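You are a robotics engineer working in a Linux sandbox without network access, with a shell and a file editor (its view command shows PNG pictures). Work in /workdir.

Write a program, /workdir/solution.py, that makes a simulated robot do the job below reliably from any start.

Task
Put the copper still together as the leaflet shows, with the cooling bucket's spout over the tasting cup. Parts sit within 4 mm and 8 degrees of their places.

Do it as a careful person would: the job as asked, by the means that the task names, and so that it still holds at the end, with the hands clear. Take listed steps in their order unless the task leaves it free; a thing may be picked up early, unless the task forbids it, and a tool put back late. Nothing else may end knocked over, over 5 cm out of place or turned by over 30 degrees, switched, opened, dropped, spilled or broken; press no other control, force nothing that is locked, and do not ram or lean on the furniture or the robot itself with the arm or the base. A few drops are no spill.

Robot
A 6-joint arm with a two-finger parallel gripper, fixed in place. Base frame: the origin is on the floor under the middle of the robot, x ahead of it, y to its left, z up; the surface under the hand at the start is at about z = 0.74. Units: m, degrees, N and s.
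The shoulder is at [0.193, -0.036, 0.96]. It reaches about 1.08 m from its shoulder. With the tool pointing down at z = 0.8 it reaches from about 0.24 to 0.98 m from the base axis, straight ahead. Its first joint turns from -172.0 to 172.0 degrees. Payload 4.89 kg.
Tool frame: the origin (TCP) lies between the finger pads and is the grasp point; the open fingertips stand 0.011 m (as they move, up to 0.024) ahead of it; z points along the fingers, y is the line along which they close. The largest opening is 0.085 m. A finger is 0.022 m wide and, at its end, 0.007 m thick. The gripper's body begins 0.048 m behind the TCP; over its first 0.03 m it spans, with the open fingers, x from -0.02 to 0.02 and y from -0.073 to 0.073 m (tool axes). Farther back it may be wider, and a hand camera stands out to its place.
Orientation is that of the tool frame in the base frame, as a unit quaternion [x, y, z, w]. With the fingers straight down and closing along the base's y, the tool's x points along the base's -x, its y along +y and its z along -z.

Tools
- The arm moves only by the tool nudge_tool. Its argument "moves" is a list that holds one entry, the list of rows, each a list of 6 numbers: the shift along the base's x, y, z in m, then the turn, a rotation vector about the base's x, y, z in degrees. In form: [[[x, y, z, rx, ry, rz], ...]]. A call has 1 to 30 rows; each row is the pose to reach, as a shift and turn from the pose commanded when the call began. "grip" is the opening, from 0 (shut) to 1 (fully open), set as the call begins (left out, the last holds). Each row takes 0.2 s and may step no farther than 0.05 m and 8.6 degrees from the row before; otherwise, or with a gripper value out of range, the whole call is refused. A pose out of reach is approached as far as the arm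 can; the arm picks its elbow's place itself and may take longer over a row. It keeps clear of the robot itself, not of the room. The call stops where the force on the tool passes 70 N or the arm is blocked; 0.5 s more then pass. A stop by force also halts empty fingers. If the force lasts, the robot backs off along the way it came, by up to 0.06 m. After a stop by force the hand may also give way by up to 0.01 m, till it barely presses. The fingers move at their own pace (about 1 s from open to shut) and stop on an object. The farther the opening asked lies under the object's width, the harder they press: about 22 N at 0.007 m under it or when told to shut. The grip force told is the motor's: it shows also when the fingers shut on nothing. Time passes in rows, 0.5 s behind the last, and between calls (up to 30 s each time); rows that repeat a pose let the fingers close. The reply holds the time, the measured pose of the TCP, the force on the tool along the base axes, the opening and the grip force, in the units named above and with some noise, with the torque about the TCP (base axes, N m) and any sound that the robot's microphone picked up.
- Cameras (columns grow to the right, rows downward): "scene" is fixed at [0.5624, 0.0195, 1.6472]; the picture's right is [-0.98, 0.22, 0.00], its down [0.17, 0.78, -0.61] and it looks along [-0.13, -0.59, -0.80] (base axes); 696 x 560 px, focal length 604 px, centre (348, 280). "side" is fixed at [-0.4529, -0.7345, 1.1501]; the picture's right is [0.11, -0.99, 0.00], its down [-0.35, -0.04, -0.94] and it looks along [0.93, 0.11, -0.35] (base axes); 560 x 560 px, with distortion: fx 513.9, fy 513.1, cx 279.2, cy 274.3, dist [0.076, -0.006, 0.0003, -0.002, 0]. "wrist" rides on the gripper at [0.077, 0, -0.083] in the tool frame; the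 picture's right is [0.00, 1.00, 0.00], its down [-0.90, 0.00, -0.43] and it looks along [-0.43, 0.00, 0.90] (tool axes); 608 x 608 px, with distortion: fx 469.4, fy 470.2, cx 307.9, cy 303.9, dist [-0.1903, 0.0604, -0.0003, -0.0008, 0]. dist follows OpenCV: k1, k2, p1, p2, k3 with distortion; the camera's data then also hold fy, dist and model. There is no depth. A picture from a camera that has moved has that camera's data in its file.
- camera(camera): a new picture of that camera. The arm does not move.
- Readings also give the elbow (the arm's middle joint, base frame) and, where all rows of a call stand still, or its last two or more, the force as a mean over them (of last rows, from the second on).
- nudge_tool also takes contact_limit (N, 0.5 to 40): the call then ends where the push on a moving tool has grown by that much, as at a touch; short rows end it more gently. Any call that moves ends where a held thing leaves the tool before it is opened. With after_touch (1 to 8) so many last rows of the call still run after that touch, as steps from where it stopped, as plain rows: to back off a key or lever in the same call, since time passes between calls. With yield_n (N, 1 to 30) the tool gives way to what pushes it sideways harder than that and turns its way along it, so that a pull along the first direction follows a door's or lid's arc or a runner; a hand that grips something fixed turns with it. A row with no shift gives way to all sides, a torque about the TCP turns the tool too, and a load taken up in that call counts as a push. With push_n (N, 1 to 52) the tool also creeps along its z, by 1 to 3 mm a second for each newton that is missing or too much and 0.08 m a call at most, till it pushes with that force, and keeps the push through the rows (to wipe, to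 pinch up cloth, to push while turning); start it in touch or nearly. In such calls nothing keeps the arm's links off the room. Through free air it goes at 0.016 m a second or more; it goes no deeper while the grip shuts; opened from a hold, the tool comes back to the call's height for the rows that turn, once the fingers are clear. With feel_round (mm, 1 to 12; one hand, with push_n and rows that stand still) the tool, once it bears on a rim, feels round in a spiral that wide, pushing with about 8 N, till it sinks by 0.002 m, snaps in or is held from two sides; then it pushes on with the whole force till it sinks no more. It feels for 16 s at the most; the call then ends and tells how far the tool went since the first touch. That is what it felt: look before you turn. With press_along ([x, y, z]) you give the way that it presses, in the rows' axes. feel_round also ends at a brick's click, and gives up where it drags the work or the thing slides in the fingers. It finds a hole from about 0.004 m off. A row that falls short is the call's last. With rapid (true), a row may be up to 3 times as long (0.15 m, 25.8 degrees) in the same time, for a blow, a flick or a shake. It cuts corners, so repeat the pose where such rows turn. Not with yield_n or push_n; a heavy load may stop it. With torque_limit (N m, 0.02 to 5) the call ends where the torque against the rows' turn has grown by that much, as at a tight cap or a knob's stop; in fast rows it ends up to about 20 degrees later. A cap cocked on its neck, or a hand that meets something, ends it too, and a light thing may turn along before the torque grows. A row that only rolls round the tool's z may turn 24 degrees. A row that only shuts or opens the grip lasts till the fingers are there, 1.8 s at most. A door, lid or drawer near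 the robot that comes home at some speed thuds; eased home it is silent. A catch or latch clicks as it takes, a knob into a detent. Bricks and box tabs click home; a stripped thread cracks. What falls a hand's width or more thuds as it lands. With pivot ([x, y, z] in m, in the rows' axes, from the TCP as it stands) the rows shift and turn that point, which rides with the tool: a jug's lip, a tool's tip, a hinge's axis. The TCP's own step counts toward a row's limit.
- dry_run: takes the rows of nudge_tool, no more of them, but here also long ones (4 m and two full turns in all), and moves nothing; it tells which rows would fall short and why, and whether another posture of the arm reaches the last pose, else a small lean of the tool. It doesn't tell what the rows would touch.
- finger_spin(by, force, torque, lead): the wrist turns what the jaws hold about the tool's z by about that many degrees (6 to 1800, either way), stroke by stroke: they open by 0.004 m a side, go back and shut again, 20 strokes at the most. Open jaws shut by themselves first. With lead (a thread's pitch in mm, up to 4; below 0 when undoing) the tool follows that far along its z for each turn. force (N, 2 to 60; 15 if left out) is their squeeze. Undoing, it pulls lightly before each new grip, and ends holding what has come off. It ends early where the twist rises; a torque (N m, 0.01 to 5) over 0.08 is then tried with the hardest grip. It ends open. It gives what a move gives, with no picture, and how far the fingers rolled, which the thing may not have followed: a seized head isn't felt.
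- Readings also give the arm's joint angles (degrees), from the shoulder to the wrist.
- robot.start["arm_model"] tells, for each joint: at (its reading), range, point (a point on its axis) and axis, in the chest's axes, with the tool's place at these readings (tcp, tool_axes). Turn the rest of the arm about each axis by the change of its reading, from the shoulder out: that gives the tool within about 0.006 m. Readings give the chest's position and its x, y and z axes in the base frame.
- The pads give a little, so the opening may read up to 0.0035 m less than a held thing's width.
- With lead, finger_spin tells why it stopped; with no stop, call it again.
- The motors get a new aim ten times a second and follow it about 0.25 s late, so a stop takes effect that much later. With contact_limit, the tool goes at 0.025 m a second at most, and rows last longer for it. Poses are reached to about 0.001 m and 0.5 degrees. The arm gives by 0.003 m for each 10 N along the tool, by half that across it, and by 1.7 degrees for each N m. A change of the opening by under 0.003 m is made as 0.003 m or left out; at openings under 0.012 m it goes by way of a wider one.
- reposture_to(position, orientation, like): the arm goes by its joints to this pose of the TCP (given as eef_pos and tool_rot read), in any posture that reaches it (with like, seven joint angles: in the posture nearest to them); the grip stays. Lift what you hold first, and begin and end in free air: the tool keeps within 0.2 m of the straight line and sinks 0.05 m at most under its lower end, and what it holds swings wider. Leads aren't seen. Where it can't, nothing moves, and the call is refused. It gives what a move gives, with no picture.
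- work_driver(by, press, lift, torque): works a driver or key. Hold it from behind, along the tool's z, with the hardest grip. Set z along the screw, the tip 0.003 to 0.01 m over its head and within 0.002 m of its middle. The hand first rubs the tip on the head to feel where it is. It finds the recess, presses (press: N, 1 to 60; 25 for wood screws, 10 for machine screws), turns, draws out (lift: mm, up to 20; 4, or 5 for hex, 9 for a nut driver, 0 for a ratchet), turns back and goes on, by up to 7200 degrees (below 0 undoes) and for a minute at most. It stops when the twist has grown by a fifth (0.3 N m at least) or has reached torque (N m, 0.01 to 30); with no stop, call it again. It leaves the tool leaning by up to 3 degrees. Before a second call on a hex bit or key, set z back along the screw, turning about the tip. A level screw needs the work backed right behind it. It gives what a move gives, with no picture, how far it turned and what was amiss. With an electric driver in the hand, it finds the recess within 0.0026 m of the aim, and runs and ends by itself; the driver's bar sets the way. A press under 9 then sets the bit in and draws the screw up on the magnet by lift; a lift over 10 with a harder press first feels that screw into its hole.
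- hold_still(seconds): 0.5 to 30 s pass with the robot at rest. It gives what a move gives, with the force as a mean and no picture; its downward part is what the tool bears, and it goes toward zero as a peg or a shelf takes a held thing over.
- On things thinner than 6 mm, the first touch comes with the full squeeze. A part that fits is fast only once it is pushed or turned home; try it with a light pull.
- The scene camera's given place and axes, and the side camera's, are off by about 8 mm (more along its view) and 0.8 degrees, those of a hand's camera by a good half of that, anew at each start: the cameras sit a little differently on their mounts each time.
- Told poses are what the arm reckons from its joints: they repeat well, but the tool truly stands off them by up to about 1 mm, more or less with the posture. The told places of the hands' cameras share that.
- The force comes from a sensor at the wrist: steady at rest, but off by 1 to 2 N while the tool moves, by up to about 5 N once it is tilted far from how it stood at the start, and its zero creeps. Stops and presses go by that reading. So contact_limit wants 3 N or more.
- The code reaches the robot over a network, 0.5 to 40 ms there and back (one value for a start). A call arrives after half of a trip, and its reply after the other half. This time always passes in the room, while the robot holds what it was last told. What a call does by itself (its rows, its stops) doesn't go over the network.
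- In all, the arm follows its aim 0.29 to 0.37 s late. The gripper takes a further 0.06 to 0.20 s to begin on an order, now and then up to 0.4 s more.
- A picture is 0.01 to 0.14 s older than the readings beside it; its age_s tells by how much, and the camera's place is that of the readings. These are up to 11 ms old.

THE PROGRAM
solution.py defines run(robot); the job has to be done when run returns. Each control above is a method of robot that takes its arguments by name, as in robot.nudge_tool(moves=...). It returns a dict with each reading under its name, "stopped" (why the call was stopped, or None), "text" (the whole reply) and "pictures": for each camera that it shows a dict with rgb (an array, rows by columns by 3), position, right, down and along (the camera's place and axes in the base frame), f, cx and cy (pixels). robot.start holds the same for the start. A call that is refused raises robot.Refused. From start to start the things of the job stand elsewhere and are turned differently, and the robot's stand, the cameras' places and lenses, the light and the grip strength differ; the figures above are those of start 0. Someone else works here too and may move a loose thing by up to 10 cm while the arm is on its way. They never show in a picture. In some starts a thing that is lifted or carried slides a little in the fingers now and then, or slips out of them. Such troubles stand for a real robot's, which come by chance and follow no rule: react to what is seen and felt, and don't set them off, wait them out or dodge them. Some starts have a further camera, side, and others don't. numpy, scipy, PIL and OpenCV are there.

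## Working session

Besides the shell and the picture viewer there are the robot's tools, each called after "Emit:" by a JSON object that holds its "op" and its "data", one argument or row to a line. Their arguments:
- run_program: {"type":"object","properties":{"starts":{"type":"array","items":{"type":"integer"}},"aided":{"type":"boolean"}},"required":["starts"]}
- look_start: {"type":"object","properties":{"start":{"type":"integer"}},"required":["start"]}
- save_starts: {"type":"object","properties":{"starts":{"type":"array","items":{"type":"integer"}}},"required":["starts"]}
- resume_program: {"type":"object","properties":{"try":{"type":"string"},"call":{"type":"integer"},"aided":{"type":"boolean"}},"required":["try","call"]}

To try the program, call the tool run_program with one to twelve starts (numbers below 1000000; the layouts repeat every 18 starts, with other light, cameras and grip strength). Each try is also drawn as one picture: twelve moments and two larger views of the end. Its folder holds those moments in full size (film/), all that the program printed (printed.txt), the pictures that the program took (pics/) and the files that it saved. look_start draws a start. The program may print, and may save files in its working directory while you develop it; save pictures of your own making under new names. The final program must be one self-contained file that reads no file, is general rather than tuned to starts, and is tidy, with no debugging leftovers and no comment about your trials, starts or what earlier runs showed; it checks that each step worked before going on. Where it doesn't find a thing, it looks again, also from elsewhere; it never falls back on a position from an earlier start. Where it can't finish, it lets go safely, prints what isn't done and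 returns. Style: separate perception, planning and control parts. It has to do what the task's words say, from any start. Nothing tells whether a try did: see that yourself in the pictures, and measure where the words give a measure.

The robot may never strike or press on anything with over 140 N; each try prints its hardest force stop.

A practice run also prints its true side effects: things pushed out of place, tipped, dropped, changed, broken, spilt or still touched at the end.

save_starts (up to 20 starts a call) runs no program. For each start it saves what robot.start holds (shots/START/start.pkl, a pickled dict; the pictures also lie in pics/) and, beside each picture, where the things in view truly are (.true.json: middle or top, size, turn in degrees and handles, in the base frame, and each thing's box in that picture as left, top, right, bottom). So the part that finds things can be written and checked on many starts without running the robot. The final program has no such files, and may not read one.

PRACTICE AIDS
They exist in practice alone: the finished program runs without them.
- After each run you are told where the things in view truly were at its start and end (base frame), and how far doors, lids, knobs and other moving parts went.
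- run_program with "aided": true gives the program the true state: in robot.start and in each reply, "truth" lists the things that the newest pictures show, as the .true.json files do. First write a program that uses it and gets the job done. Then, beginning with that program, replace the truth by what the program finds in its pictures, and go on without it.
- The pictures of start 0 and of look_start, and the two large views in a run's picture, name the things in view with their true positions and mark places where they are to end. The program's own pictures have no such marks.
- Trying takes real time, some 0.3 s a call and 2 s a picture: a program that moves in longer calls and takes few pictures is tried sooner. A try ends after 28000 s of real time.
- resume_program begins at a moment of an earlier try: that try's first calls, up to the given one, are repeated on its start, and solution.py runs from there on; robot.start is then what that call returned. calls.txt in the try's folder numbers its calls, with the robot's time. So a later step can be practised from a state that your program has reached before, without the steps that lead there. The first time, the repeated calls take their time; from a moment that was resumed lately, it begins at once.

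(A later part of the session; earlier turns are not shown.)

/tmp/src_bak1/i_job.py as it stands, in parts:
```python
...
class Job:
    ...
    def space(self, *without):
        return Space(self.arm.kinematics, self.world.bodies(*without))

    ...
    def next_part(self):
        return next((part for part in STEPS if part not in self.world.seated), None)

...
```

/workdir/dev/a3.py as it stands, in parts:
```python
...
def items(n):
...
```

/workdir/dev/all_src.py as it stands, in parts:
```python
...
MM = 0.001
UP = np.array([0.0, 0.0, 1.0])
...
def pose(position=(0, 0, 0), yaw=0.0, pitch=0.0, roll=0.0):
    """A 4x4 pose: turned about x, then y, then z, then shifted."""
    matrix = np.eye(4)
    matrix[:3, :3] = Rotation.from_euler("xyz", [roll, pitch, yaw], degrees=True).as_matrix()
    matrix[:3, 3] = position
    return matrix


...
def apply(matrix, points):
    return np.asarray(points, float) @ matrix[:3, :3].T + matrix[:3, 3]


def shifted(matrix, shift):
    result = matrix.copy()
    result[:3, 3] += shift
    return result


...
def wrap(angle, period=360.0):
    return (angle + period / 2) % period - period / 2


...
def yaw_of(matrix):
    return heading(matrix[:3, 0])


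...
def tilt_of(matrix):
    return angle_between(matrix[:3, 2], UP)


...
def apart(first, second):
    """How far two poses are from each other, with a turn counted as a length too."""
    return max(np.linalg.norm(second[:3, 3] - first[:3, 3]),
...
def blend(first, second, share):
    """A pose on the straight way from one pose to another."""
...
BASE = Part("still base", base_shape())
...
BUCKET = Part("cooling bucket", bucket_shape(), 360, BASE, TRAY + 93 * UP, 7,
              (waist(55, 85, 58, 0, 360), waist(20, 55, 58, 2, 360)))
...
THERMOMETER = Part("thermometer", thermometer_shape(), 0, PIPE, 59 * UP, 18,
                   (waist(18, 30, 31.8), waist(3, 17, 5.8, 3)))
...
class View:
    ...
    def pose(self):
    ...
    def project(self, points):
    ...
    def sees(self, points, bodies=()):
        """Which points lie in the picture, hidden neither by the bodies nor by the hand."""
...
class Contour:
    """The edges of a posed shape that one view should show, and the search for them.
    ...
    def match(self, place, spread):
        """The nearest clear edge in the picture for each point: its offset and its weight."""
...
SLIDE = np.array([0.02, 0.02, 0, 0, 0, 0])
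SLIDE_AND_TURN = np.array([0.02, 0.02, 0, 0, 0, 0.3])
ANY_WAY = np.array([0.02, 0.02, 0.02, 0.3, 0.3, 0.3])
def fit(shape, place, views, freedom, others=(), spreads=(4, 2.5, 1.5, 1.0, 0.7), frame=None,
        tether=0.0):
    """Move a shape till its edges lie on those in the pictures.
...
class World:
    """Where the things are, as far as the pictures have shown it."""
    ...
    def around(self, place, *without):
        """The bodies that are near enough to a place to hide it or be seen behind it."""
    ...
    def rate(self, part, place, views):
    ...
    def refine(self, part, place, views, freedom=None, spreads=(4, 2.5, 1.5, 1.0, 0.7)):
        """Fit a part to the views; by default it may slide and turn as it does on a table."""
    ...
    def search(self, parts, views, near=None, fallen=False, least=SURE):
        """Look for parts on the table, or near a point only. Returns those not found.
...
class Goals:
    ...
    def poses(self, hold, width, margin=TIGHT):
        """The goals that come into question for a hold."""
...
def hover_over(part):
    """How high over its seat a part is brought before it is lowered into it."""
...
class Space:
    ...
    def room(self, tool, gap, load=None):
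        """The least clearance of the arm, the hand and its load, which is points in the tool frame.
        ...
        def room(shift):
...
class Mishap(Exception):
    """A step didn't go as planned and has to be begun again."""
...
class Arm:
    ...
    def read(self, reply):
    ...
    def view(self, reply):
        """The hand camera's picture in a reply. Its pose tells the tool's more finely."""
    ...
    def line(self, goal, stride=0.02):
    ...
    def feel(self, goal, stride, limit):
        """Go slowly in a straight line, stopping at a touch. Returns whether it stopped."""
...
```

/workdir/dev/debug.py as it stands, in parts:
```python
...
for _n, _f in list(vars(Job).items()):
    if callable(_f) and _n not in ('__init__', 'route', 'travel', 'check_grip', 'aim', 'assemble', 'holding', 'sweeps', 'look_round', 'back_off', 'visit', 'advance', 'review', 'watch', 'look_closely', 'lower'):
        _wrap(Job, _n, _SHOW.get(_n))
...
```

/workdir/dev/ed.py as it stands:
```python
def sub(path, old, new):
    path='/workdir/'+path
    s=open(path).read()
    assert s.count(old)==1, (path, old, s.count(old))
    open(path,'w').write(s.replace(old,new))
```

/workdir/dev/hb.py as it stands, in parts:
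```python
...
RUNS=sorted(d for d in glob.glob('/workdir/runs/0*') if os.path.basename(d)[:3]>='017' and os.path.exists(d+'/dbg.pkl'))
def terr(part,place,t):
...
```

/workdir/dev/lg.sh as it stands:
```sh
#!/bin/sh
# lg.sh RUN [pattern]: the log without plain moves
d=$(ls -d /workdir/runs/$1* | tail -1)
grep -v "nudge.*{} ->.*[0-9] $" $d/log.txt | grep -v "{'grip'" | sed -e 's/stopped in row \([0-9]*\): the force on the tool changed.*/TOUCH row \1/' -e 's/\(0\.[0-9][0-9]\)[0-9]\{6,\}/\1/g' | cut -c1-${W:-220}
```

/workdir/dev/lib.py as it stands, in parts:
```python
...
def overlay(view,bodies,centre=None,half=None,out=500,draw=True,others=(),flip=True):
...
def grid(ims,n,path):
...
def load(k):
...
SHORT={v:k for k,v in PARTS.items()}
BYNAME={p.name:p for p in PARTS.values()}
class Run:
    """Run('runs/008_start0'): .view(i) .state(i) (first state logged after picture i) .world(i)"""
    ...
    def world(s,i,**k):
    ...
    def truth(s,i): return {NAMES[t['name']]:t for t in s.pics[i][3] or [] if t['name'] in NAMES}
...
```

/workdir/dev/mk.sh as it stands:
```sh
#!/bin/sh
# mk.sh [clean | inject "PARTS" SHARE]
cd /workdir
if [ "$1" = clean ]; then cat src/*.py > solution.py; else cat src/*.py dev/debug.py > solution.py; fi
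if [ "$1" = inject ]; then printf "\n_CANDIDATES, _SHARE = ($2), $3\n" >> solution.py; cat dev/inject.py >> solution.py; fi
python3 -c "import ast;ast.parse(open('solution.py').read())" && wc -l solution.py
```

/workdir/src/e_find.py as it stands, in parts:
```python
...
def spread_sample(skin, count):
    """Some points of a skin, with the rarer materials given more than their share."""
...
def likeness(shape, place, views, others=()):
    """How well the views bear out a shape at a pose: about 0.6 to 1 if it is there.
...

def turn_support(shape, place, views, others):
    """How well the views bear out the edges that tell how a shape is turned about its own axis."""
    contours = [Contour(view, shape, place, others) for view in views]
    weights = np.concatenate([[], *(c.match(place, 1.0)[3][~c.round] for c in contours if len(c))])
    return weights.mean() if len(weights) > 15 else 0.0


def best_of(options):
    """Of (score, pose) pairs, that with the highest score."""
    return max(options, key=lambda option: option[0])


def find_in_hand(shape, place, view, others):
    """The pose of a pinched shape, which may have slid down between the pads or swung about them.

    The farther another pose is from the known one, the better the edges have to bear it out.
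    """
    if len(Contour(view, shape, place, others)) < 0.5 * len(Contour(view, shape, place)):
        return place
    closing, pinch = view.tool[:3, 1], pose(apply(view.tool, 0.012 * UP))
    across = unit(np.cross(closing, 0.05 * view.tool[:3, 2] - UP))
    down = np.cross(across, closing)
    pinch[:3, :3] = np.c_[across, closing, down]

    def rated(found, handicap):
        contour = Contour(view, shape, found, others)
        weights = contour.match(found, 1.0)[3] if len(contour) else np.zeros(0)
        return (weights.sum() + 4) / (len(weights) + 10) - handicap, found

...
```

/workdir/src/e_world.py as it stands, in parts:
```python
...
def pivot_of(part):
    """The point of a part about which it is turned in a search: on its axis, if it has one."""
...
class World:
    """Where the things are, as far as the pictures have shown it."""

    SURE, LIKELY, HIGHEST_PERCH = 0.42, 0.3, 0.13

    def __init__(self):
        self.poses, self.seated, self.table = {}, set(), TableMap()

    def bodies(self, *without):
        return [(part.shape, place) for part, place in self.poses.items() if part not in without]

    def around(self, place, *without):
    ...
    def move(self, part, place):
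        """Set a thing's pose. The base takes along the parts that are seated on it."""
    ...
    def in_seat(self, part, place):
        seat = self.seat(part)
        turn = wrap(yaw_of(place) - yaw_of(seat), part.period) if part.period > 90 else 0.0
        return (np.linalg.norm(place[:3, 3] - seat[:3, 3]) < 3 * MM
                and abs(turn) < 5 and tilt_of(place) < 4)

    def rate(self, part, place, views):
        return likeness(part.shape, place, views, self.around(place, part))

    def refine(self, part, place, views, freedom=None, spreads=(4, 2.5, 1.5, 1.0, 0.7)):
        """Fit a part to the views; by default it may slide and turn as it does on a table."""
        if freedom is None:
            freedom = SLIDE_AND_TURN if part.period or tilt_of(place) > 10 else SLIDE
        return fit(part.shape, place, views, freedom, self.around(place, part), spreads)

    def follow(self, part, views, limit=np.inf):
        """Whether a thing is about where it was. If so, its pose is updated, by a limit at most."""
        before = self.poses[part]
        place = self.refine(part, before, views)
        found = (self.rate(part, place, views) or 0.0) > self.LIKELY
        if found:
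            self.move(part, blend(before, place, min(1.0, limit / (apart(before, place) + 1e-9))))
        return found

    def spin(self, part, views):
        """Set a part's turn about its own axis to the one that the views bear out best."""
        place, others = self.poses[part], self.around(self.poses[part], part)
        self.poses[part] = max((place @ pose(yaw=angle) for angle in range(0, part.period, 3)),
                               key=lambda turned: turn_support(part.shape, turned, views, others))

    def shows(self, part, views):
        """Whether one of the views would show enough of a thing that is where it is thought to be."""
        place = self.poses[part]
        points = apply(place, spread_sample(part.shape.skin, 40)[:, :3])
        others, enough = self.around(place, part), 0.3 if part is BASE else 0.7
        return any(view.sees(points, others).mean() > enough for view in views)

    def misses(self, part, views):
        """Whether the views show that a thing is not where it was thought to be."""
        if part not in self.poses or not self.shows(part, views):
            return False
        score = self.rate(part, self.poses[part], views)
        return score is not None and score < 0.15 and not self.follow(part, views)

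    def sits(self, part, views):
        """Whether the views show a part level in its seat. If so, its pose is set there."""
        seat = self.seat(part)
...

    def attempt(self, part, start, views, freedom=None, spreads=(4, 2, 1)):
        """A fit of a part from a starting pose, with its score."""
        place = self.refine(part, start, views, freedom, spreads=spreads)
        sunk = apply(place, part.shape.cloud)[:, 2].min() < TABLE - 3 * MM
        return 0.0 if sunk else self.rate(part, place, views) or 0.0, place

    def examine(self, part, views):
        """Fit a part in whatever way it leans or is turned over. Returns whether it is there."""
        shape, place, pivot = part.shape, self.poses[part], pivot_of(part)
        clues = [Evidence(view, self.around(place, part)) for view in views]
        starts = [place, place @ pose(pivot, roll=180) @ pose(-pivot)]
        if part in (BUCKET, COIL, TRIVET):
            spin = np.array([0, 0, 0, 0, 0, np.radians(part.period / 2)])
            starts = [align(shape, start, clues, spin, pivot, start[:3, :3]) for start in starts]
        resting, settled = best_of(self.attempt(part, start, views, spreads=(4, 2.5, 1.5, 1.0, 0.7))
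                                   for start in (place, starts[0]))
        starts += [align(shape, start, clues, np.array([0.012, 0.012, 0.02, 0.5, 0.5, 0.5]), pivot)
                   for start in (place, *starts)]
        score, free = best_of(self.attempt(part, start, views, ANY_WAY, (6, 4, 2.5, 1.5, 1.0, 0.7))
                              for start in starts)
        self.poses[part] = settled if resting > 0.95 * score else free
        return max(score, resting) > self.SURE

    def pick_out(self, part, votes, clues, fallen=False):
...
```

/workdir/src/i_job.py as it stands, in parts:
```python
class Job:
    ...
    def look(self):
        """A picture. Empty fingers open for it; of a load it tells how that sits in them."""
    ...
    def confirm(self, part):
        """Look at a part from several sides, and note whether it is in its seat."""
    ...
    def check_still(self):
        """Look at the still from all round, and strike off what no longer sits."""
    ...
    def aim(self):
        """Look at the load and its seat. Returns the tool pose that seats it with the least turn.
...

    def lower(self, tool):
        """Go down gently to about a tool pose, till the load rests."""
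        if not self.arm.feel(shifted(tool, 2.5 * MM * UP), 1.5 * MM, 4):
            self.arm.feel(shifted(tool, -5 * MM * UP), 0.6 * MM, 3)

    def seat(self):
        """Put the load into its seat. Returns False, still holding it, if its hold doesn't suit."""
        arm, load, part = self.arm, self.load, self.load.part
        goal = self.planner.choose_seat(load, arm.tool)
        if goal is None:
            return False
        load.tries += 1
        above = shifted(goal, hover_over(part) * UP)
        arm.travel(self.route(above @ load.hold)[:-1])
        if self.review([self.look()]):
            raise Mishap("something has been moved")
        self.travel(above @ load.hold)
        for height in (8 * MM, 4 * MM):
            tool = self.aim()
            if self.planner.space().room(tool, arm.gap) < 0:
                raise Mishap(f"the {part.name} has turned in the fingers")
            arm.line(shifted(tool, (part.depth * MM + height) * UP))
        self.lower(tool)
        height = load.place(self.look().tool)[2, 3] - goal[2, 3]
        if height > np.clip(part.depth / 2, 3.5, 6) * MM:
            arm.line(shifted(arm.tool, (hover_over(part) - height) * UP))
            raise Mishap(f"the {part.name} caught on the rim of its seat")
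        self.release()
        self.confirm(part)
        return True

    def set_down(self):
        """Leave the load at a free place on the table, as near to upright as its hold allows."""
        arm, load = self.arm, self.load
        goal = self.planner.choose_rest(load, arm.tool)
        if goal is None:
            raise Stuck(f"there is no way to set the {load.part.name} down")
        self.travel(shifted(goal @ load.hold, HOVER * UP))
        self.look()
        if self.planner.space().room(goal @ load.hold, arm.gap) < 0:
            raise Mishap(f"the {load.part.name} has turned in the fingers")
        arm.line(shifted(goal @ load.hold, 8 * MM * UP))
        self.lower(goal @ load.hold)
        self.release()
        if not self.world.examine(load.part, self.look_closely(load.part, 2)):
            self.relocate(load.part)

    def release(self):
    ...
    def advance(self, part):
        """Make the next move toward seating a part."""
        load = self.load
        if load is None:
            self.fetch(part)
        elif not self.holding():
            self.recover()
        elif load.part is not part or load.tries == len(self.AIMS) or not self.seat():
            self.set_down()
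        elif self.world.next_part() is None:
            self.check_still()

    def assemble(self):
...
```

```bash
cd /workdir && W=200 sh dev/lg.sh 024_start105 | grep -v "in hand\|follow still\|nudge\|fetch\|reach_for\|take " | awk "/wasn|follow therm.*False/{f=1} f" | head -40; W=200 sh dev/lg.sh 024_start105 | grep -v "in hand\|follow still\|nudge\|fetch\|reach_for\|take " | tail -26
```

```text
[458 t1090 c145] follow thermometer  => False 0.11 thermome (777.9,-317.6,770.3 y-8.4 t180.0) err[-0.1, 0.4, 0.1] truth(y-26.0 t180 z[0.74, 0.77])
[459 t1093 c145] relocate thermometer
[459 t1093 c145] find thermometer 
[464 t1105 c146]    cam 146
[467 t1113 c146]    cam 147
[470 t1121 c146]    cam 148
[470 t1121 c154] pick_out thermometer    => 0.65 (778.0,-317.8,770.3 y1.3 t180.0)
[474 t1144 c154]    cam 149
[477 t1153 c154]    cam 150
[480 t1162 c154]    cam 151
[480 t1162 c156] examine thermometer  => True 0.62 thermome (778.0,-317.6,770.3 y1.3 t180.0) err[-0.0, 0.4, 0.1] truth(y-26.0 t180 z[0.74, 0.77])
[480 t1162 c156] find thermometer  => thermome (778.0,-317.6,770.3 y1.3 t180.0) err[-0.0, 0.4, 0.1] truth(y-26.0 t180 z[0.74, 0.77])
[480 t1162 c156] choose_hold thermometer => thermometer w32 tool (768.2,-312.3,765.8 y151.3 t140.0) part (778.0,-317.6,770.3 y1.3 t180.0)
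[485 t1178 c157]    cam 152
[485 t1178 c157] follow thermometer  => True 0.30 thermome (778.1,-317.9,770.3 y1.3 t180.0) err[0.1, 0.1, 0.1] truth(y-26.0 t180 z[0.74, 0.77])
[488 t1183 c157]    cam 153
[488 t1183 c157] follow thermometer  => False 0.10 thermome (778.1,-317.9,770.3 y1.3 t180.0) err[0.1, 0.1, 0.1] truth(y-26.0 t180 z[0.74, 0.77])
[489 t1185 c157] relocate thermometer
[489 t1185 c157] find thermometer 
[494 t1198 c157]    cam 154
[497 t1205 c157]    cam 155
[500 t1213 c157]    cam 156
[500 t1213 c165] pick_out thermometer    => 0.63 (777.9,-317.6,770.3 y4.6 t180.0)
[504 t1236 c165]    cam 157
[507 t1245 c165]    cam 158
[510 t1254 c165]    cam 159
[510 t1254 c167] examine thermometer  => True 0.63 thermome (778.0,-317.7,770.3 y4.6 t180.0) err[-0.0, 0.3, 0.1] truth(y-26.0 t180 z[0.74, 0.77])
[510 t1254 c167] find thermometer  => thermome (778.0,-317.7,770.3 y4.6 t180.0) err[-0.0, 0.3, 0.1] truth(y-26.0 t180 z[0.74, 0.77])
[510 t1254 c168] choose_hold thermometer => thermometer w32 tool (769.5,-310.5,765.8 y139.6 t140.0) part (778.0,-317.7,770.3 y4.6 t180.0)
[515 t1270 c168]    cam 160
[515 t1270 c168] follow thermometer  => False 0.25 thermome (778.0,-317.7,770.3 y4.6 t180.0) err[-0.0, 0.3, 0.1] truth(y-26.0 t180 z[0.74, 0.77])
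[516 t1272 c168] relocate thermometer
[516 t1272 c168] find thermometer 
[519 t1282 c168]    cam 161
[522 t1289 c168]    cam 162
[525 t1297 c168]    cam 163
[525 t1297 c176] pick_out thermometer    => 0.64 (778.0,-317.5,770.3 y3.0 t180.0)
[529 t1320 c176]    cam 164
[532 t1329 c176]    cam 165
[535 t1338 c176]    cam 166
[1004 t2895 c377]    cam 296
[1007 t2903 c377]    cam 297
[1010 t2911 c377]    cam 298
[1010 t2911 c385] pick_out thermometer    => 0.59 (778.1,-317.7,770.3 y15.1 t180.0)
[1014 t2935 c385]    cam 299
[1017 t2944 c385]    cam 300
[1020 t2953 c385]    cam 301
[1020 t2953 c387] examine thermometer  => True 0.57 thermome (778.0,-317.8,770.3 y15.1 t180.0) err[-0.0, 0.2, 0.1] truth(y-26.0 t180 z[0.74, 0.77])
[1020 t2953 c387] find thermometer  => thermome (778.0,-317.8,770.3 y15.1 t180.0) err[-0.0, 0.2, 0.1] truth(y-26.0 t180 z[0.74, 0.77])
[1020 t2953 c388] choose_hold thermometer => thermometer w32 tool (768.3,-312.2,765.8 y150.1 t140.0) part (778.0,-317.8,770.3 y15.1 t180.0)
[1025 t2969 c388]    cam 302
[1025 t2969 c388] follow thermometer  => False 0.26 thermome (778.0,-317.8,770.3 y15.1 t180.0) err[-0.0, 0.2, 0.1] truth(y-26.0 t180 z[0.74, 0.77])
[1026 t2972 c388] relocate thermometer
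[1026 t2972 c388] find thermometer 
[1029 t2981 c389]    cam 303
[1032 t2988 c389]    cam 304
[1035 t2996 c389]    cam 305
[1035 t2996 c397] pick_out thermometer    => 0.61 (778.0,-317.6,770.3 y0.7 t180.0)
[1039 t3020 c397]    cam 306
[1042 t3029 c397]    cam 307
[1045 t3038 c398]    cam 308
[1045 t3038 c399] examine thermometer  => True 0.58 thermome (778.0,-317.7,770.3 y0.7 t180.0) err[0.0, 0.3, 0.1] truth(y-26.0 t180 z[0.74, 0.77])
[1045 t3038 c399] find thermometer  => thermome (778.0,-317.7,770.3 y0.7 t180.0) err[0.0, 0.3, 0.1] truth(y-26.0 t180 z[0.74, 0.77])
[1045 t3038 c399] unload 
[1045 t3038 c399] stand_clear 
[1047 t3049 c400] END
```

```bash
cd /workdir && cat > dev/c5.py <<'E'
exec(open('/workdir/dev/hb.py').read())
def G(shape,place,V,oth):
    W=np.concatenate([[],*(c.match(place,1.0)[3] for v in V if len(c:=Contour(v,shape,place,oth))>=10)])
    return (W.mean() if len(W) else 0),len(W)
R=Run('024_start105');ims=[]
for i in (145,152,153,160):
    w=R.world(i);v=R.view(i);pl=w.poses[THERMOMETER];print(G(THERMOMETER.shape,pl,[v],w.around(pl,THERMOMETER)))
    ims.append(overlay(v,[(THERMOMETER.shape,pl)],out=400,half=70,centre=v.project(apply(pl,THERMOMETER.shape.middle))))
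grid(ims,4,'/workdir/dev/o.png')
rows=[]
for d in RUNS:
    if d.endswith('020_start23'): continue
    L=open(d+'/log.txt').read().split('\n');R=Run(d);cam=None;inreach=False
    for l in L:
        if (m:=re.search(r"   cam (\d+)",l)): cam=int(m.group(1))
        if (m:=re.search(r"\] reach_for ([a-z ]*?) *$",l)): inreach=BYNAME[m.group(1)];cnt=0
        if inreach and f'] follow {inreach.name}  =>' in l:
            p=inreach;cnt+=1
            if cnt==2 or 'False' in l: inreach=False
            st=[x for x in R.states if x[1]<=cam][-1];w=World();w.poses={BYNAME[n]:m for n,m in st[3].items()}
            if p not in w.poses: continue
            v=R.view(cam);t=R.truth(cam).get(SHORT[p]);b=w.poses[p];pl=w.refine(p,b,[v])
            rows.append(dict(run=os.path.basename(d),i=cam,p=SHORT[p],G=G(p.shape,pl,[v],w.around(pl,p)),L=w.rate(p,pl,[v]) or 0,e=t and np.linalg.norm(terr(p,pl,t)[:2]),e0=t and np.linalg.norm(terr(p,b,t)[:2]),mv=apart(b,pl)*1000))
pickle.dump(rows,open('/workdir/data/c5.pkl','wb'))
E
python3 dev/c5.py; python3 - <<'E'
import pickle,numpy as np
np.set_printoptions(precision=2,suppress=True)
rows=pickle.load(open('/workdir/data/c5.pkl','rb'))
for p in 'burner cup wick trivet boiler dome bucket coil pipe thermometer'.split():
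    R=[r for r in rows if r['p']==p and r['e'] is not None and r['e']<4];A=[r for r in rows if r['p']==p and not(r['e'] is not None and r['e']<4)]
    print(f'{p:8.8} n{len(R)} G',np.percentile([r['G'][0] for r in R],[0,10,50]),'L',np.percentile([r['L'] for r in R],[0,10,50]),'mv',np.percentile([r['mv'] for r in R],[50,90,100]),'| off:',[(round(float(r['G'][0]),2),round(r['L'],2),r['e'] and round(r['e'])) for r in A])
E
```

```text
(np.float64(0.6501353917180352), 139)
(np.float64(0.7044643217362597), 139)
(np.float64(0.5453372607157403), 139)
(np.float64(0.6999588477479326), 136)
burner   n109 G [0.6  0.65 0.68] L [0.7  0.88 0.93] mv [0.35 1.26 2.36] | off: [(0.07, 0.0, 91), (0.03, 0.0, 58), (0.05, 0.0, 97)]
cup      n94 G [0.61 0.64 0.67] L [0.51 0.59 0.74] mv [0.43 1.23 2.1 ] | off: [(0.73, 1.03, None), (0.72, 1.02, None), (0.04, 0.0, 58), (0.02, 0.0, 88), (0.04, 0.0, 99), (0.04, 0.0, 93)]
wick     n94 G [0.6  0.64 0.66] L [0.74 0.83 0.88] mv [0.38 1.35 3.58] | off: []
trivet   n90 G [0.6  0.64 0.67] L [0.69 0.75 0.83] mv [0.45 1.47 2.17] | off: [(0.58, 0.61, 6), (0.58, 0.61, 6), (0.5, 0.5, 6), (0.58, 0.61, 6), (0.5, 0.5, 6)]
boiler   n90 G [0.56 0.61 0.65] L [0.74 0.83 0.89] mv [0.45 1.25 2.57] | off: [(0.45, 0.62, 12), (0.37, 0.5, 12)]
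dome     n93 G [0.55 0.59 0.64] L [0.67 0.76 0.84] mv [0.46 1.57 4.28] | off: [(0.66, 0.79, 5)]
bucket   n131 G [0.51 0.58 0.62] L [0.68 0.79 0.86] mv [ 0.67  2.42 14.54] | off: [(0.02, 0.0, 87), (0.63, 0.88, 5), (0.62, 0.87, 6), (0.64, 0.9, 6), (0.65, 0.91, 5), (0.65, 0.92, 9), (0.64, 0.88, 14), (0.65, 0.92, 10), (0.65, 0.9, 15), (0.64, 0.9, 10), (0.64, 0.89, 14), (0.64, 0.9, 10), (0.65, 0.9, 14), (0.67, 0.92, 19), (0.65, 0.89, 15), (0.66, 0.9, 18), (0.63, 0.87, 13), (0.66, 0.9, 18), (0.65, 0.89, 14), (0.65, 0.89, 19), (0.63, 0.87, 14), (0.65, 0.9, 10), (0.65, 0.89, 15), (0.64, 0.89, 11), (0.65, 0.91, 8), (0.65, 0.89, 13), (0.63, 0.85, 12), (0.11, 0.0, 72), (0.63, 0.85, 15), (0.59, 0.81, 21), (0.62, 0.79, 21), (0.59, 0.75, 21)]
coil     n112 G [0.53 0.59 0.65] L [0.5  0.72 0.82] mv [  1.64  20.09 110.12] | off: [(0.09, 0.0, 58)]
pipe     n94 G [0.54 0.62 0.67] L [0.73 0.83 0.9 ] mv [1.22 2.27 4.28] | off: []
thermome n111 G [0.52 0.61 0.67] L [0.12 0.27 0.79] mv [0.32 1.27 2.23] | off: [(0.65, 0.74, 4), (0.57, 0.59, 4)]
```

View /workdir/dev/o.png

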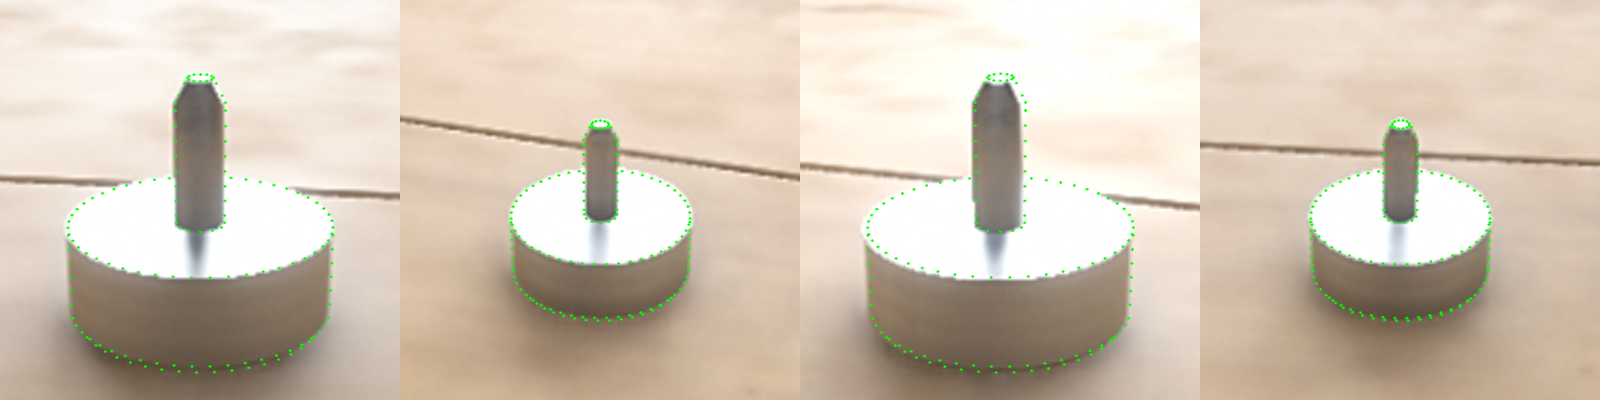

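```bash
cd /workdir && python3 - <<'E'
exec(open('/workdir/dev/ed.py').read())
s=open('src/e_find.py').read()
a=s.index('def turn_support(');b=s.index('def best_of(')
s=s[:a]+'''def support(shape, place, views, others, turn_only=False):
    """How well the views bear out a shape's edges: about 0.5 to 0.7 if it is there.

    Unlike colours, this holds in glare and among things of the same material. It can be kept to
    the edges that tell how the shape is turned about its own axis.
    """
    contours = [Contour(view, shape, place, others) for view in views]
    weights = np.concatenate([[], *(contour.match(place, 1.0)[3][~(contour.round & turn_only)]
                                    for contour in contours if len(contour))])
    return (weights.sum() + 3.5) / (len(weights) + 10)


def exposure(shape, place, view, others):
    """The share of a shape's edges in a view that other bodies don't hide."""
    return len(Contour(view, shape, place, others)) / max(len(Contour(view, shape, place)), 1)


'''+s[b:]
open('src/e_find.py','w').write(s)
sub('src/e_find.py','''    if len(Contour(view, shape, place, others)) < 0.5 * len(Contour(view, shape, place)):
        return place''','''    if exposure(shape, place, view, others) < 0.5:
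        return place''')
sub('src/e_find.py','''        contour = Contour(view, shape, found, others)
        weights = contour.match(found, 1.0)[3] if len(contour) else np.zeros(0)
        return (weights.sum() + 4) / (len(weights) + 10) - handicap, found''','''        return support(shape, found, [view], others) - handicap, found''')
s=open('src/e_world.py').read()
a=s.index('    def rate(self');b=s.index('    def attempt(')
s=s[:a]+'''    def rate(self, part, place, views):
        return likeness(part.shape, place, views, self.around(place, part))

    def edges(self, part, place, views, turn_only=False):
        return support(part.shape, place, views, self.around(place, part), turn_only)

    def refine(self, part, place, views, freedom=None, spreads=(4, 2.5, 1.5, 1.0, 0.7), tether=0.0):
        """Fit a part to the views; by default it may slide and turn as it does on a table."""
        if freedom is None:
            freedom = SLIDE_AND_TURN if part.period or tilt_of(place) > 10 else SLIDE
        return fit(part.shape, place, views, freedom, self.around(place, part), spreads,
                   pose(apply(place, pivot_of(part))), tether)

    def follow(self, part, views, limit=np.inf):
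        """Whether a thing is about where it was. If so, its pose is updated, by a limit at most."""
        before = self.poses[part]
        place = self.refine(part, before, views, tether=1.5)
        found = (self.edges(part, place, views) > self.CLEAR
                 or (self.rate(part, place, views) or 0.0) > self.LIKELY)
        if found:
            self.move(part, blend(before, place, min(1.0, limit / (apart(before, place) + 1e-9))))
        return found

    def spin(self, part, views):
        """Set a part's turn about its own axis to the one that the views bear out best."""
        turns = [self.poses[part] @ pose(yaw=angle) for angle in range(0, part.period, 3)]
        self.poses[part] = max(turns, key=lambda place: self.edges(part, place, views, True))

    def shows(self, part, views):
        """Whether one of the views would show enough of a thing that is where it is thought to be."""
        place = self.poses[part]
        points = apply(place, spread_sample(part.shape.skin, 40)[:, :3])
        others, enough = self.around(place, part), 0.3 if part is BASE else 0.6
        return any(view.sees(points).mean() > enough + 0.1
                   and exposure(part.shape, place, view, others) > enough for view in views)

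    def misses(self, part, views):
        """Whether the views show that a thing is not where it was thought to be."""
        if part not in self.poses or not self.shows(part, views):
            return False
        score = self.rate(part, self.poses[part], views)
        return score is not None and score < 0.15 and not self.follow(part, views)

    def sits(self, part, views):
        """Whether the views show a part level in its seat. If so, its pose is set there."""
        seat = self.seat(part)
        turn = wrap(yaw_of(self.poses[part]) - yaw_of(seat), part.period) if part.period else 0.0
        level = self.refine(part, seat @ pose(yaw=turn), views)
        free = self.refine(part, level, views, ANY_WAY, (6, 4, 2.5, 1.5, 1.0, 0.7))
        score, rival = (self.edges(part, place, views) for place in (level, free))
        found = (score > max(self.CLEAR, rival - 0.07) and self.in_seat(part, level)
                 and (part is not BUCKET or self.edges(part, level, views, True) > self.CLEAR))
        if found:
            self.poses[part] = level
        return found

'''+s[b:]
s=s.replace('''    SURE, LIKELY, HIGHEST_PERCH = 0.42, 0.3, 0.13''','''    SURE, LIKELY = 0.42, 0.3
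    CLEAR = 0.47
    HIGHEST_PERCH = 0.13''').replace("and abs(turn) < 5 and","and abs(turn) < 6 and")
s=s.replace('''        return max(score, resting) > self.SURE
''','''        return (max(score, resting) > self.SURE
                or self.edges(part, self.poses[part], views) > self.CLEAR + 0.08)
''')
open('src/e_world.py','w').write(s)
E
sed -i 's/pl=w.refine(p,b,\[v\])/pl=w.refine(p,b,[v],tether=1.5)/' dev/c5.py; python3 dev/c5.py; cat > dev/c6.py <<'E'
import pickle,numpy as np
np.set_printoptions(precision=2,suppress=True)
rows=pickle.load(open('/workdir/data/c5.pkl','rb'))
for p in 'burner cup wick trivet boiler dome bucket coil pipe thermometer'.split():
    R=[r for r in rows if r['p']==p and r['e'] is not None and r['e']<4]
    print(f'{p:8.8} n{len(R)} G',np.percentile([r['G'][0] for r in R],[0,10,50]),'e',np.percentile([r['e'] for r in R],[50,90]),'mv',np.percentile([r['mv'] for r in R],[50,90,100]))
print([(r['run'][9:],r['i'],round(r['e0'],1),round(r['e'],1),round(r['mv'])) for r in rows if r['p']=='bucket' and r['mv']>4 and r['e']])
E
python3 dev/c6.py
```

```text
(np.float64(0.6501353917180352), 139)
(np.float64(0.7044643217362597), 139)
(np.float64(0.5453372607157403), 139)
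(np.float64(0.6999588477479326), 136)
burner   n109 G [0.61 0.65 0.68] e [0.72 1.53] mv [0.35 1.26 2.35]
cup      n94 G [0.61 0.64 0.67] e [0.88 1.71] mv [0.43 1.22 2.09]
wick     n94 G [0.6  0.63 0.66] e [0.77 1.54] mv [0.36 1.35 3.1 ]
trivet   n90 G [0.6  0.64 0.67] e [0.71 1.28] mv [0.45 1.43 2.17]
boiler   n90 G [0.56 0.61 0.65] e [0.77 1.39] mv [0.45 1.25 2.55]
dome     n93 G [0.55 0.59 0.64] e [0.71 1.69] mv [0.46 1.56 4.15]
bucket   n132 G [0.51 0.58 0.62] e [0.81 1.81] mv [0.63 2.19 7.87]
coil     n112 G [0.53 0.59 0.65] e [0.7  1.79] mv [1.2  2.51 6.33]
pipe     n94 G [0.53 0.62 0.67] e [1.06 1.71] mv [1.22 2.26 4.27]
thermome n111 G [0.52 0.61 0.67] e [0.62 1.34] mv [0.32 1.26 2.23]
[('12', 108, np.float64(88.1), np.float64(88.2), 13), ('15', 107, np.float64(0.4), np.float64(0.6), 8), ('26', 75, np.float64(1.1), np.float64(1.2), 5), ('103', 98, np.float64(71.6), np.float64(72.2), 7)]
```

```bash
cd /workdir && for d in runs/02[0-4]*; do grep "'contact_limit': 3}" $d/log.txt | grep -v "stopped in row" | sed "s|^|$(basename $d) |" | cut -c1-170; done; echo; cat runs/02[0-4]*/log.txt | grep -c "'contact_limit': 3}"; cat runs/02[0-4]*/log.txt | grep -o "raised Mishap(.*" | sed 's/row [0-9]*/row/; s/by [0-9.]* N/by N/' | cut -c1-90 | sort | uniq -c | sort -rn | head -30
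```

```text
024_start102 [386 t917 c117]     nudge 16 [-0.0, -0.2, -8.5, 0.3, 0.2, -0.3] {'contact_limit': 3} -> [0.3597, -0.4888, 0.7747] F [0.5, -0.4, 3.0] M [0.01, 0.0, 0.01] g 0.
024_start102 [418 t993 c123]     nudge 15 [0.4, 0.6, -8.1, -0.2, -0.2, -0.2] {'contact_limit': 3} -> [0.6085, -0.3472, 0.9665] F [1.5, 0.3, 11.0] M [-1.03, 1.04, 0.35] g 
024_start105 [406 t922 c123]     nudge 14 [-0.8, 0.4, -7.4, -0.0, 0.0, -0.0] {'contact_limit': 3} -> [0.5562, -0.4521, 1.0137] F [-0.1, 0.6, 1.3] M [0.16, -0.02, -0.06] g

306
     69 raised Mishap("the thermometer wasn't there") 
     48 raised Mishap('something has been moved') 
      9 raised Mishap("the tasting cup wasn't there") 
      5 raised Mishap('stopped in row: the held thing left the tool; the commanded pose is now the
      4 raised Mishap('the swan neck caught on the rim of its seat') 
      3 raised Mishap("the spirit burner wasn't there") 
      3 raised Mishap("the cooling bucket wasn't there") 
      3 raised Mishap("the coil wasn't there") 
      2 raised Mishap('the thermometer caught on the rim of its seat') 
      2 raised Mishap('the spirit burner is not in the fingers') 
      2 raised Mishap('the dome is not in the fingers') 
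      2 raised Mishap('the cooling bucket is not in the fingers') 
      1 raised Mishap('the thermometer has turned in the fingers') 
```

```bash
cd /workdir && python3 - <<'E'
exec(open('/workdir/dev/ed.py').read())
sub('src/i_job.py','''    def lower(self, tool):
        """Go down gently to about a tool pose, till the load rests."""
        if not self.arm.feel(shifted(tool, 2.5 * MM * UP), 1.5 * MM, 4):
            self.arm.feel(shifted(tool, -5 * MM * UP), 0.6 * MM, 3)
''','''    def lower(self, tool, spare):
        """Go down gently to a tool pose, or a spare length lower. Returns whether the load rests."""
        return (self.arm.feel(shifted(tool, 2.5 * MM * UP), 1.5 * MM, 4)
                or self.arm.feel(shifted(tool, -spare * UP), 0.6 * MM, 3))

    def insert(self, goal):
        """Lower the load from over its seat into it. Returns whether it came to rest there."""
        arm, load, part = self.arm, self.load, self.load.part
        for height in (8 * MM, 4 * MM):
            tool = self.aim()
            if self.planner.space().room(tool, arm.gap) < 0:
                raise Mishap(f"the {part.name} has turned in the fingers")
            if arm.feel(shifted(tool, (part.depth * MM + height) * UP), 3 * MM, 5):
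                return False
        rests = self.lower(tool, 5 * MM)
        height = load.place(self.look().tool)[2, 3] - goal[2, 3]
        return rests and height < np.clip(part.depth / 2, 3.5, 6) * MM
''')
sub('src/i_job.py','''        for height in (8 * MM, 4 * MM):
            tool = self.aim()
            if self.planner.space().room(tool, arm.gap) < 0:
                raise Mishap(f"the {part.name} has turned in the fingers")
            arm.line(shifted(tool, (part.depth * MM + height) * UP))
        self.lower(tool)
        height = load.place(self.look().tool)[2, 3] - goal[2, 3]
        if height > np.clip(part.depth / 2, 3.5, 6) * MM:
            arm.line(shifted(arm.tool, (hover_over(part) - height) * UP))
            raise Mishap(f"the {part.name} caught on the rim of its seat")
        self.release()
        self.confirm(part)
        return True
''','''        if not self.insert(goal):
            arm.line(shifted(arm.tool, (above[2, 3] - load.place(arm.tool)[2, 3]) * UP))
            raise Mishap(f"the {part.name} didn't come to rest in its seat")
        self.release()
        self.confirm(part)
        if self.world.next_part() in (part, None):
            self.check_still()
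        return True
''')
sub('src/i_job.py','''        arm.line(shifted(goal @ load.hold, 8 * MM * UP))
        self.lower(goal @ load.hold)
        self.release()''','''        if not arm.feel(shifted(goal @ load.hold, 8 * MM * UP), 3 * MM, 5):
            self.lower(goal @ load.hold, 0.04)
        self.release()''')
sub('src/i_job.py','''            self.set_down()
        elif self.world.next_part() is None:
            self.check_still()
''','''            self.set_down()
''')
sub('dev/debug.py',"'look_closely', 'lower')","'look_closely', 'lower', 'insert')")
E
sed -n '/def fetch/,/def assemble/p' src/i_job.py
```

```text
    def fetch(self, part):
        """Take the part whose turn it is, or first one that is in its way."""
        world = self.world
        if part not in world.poses:
            world.poses[part] = world.seat(part)
            self.confirm(part)
            if part not in world.poses:
                raise Stuck(f"the {part.name} is not to be seen")
            return
        choice = self.planner.choose_hold(part)
        if choice is None:
            raise Stuck(f"there is no way to take the {part.name}")
        self.take(*choice)

    def advance(self, part):
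        """Make the next move toward seating a part."""
        load = self.load
        if load is None:
            self.fetch(part)
        elif not self.holding():
            self.recover()
        elif load.part is not part or load.tries == len(self.AIMS) or not self.seat():
            self.set_down()

    def assemble(self):
```

```bash
cd /workdir && sh dev/mk.sh
```

```text
2409 solution.py
```

Emit:
{"op": "run_program", "data": {
  "starts": [105],
  "aided": true
}}

```text
start 105: the program ran to its end; ended at 847 s after 370 calls; force stops 0; side effects: none; picture: runs/025_start105/film.png
truly, at the start (base frame, m): still base middle [0.521, -0.473, 0.79], turned 137.0 degrees; spirit burner middle [0.634, -0.045, 0.754], turned -57.0 degrees; wick holder middle [0.566, -0.689, 0.754], turned -22.0 degrees; tasting cup middle [0.271, -0.766, 0.76], turned 134.0 degrees; iron trivet middle [0.613, -0.247, 0.775], turned 6.0 degrees; copper boiler middle [0.72, -0.4, 0.79], turned 138.0 degrees; copper dome middle [0.857, -0.31, 0.778], turned 108.0 degrees; cooling bucket middle [0.356, -0.579, 0.782], turned -13.0 degrees; copper coil middle [0.18, -0.534, 0.792], turned -89.0 degrees; swan neck pipe middle [0.463, -0.768, 0.792], turned -139.0 degrees; thermometer middle [0.354, -0.74, 0.755], turned 138.0 degrees
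truly, at the end (base frame, m): still base middle [0.521, -0.473, 0.79], turned 137.0 degrees; spirit burner middle [0.56, -0.526, 0.774], turned -63.0 degrees; wick holder middle [0.56, -0.527, 0.792], turned -34.0 degrees; tasting cup middle [0.495, -0.384, 0.78], turned 78.0 degrees; iron trivet middle [0.559, -0.522, 0.795], turned 16.0 degrees; copper boiler middle [0.56, -0.526, 0.872], turned 133.0 degrees; copper dome middle [0.56, -0.526, 0.946], turned 109.0 degrees; cooling bucket middle [0.466, -0.416, 0.875], turned 136.0 degrees; copper coil middle [0.454, -0.427, 0.896], turned -43.0 degrees; swan neck pipe middle [0.508, -0.477, 0.975], turned 137.0 degrees; thermometer middle [0.561, -0.526, 1.009], turned 156.0 degrees
Step 1: the spirit burner wasn't there.
The still is assembled.
```

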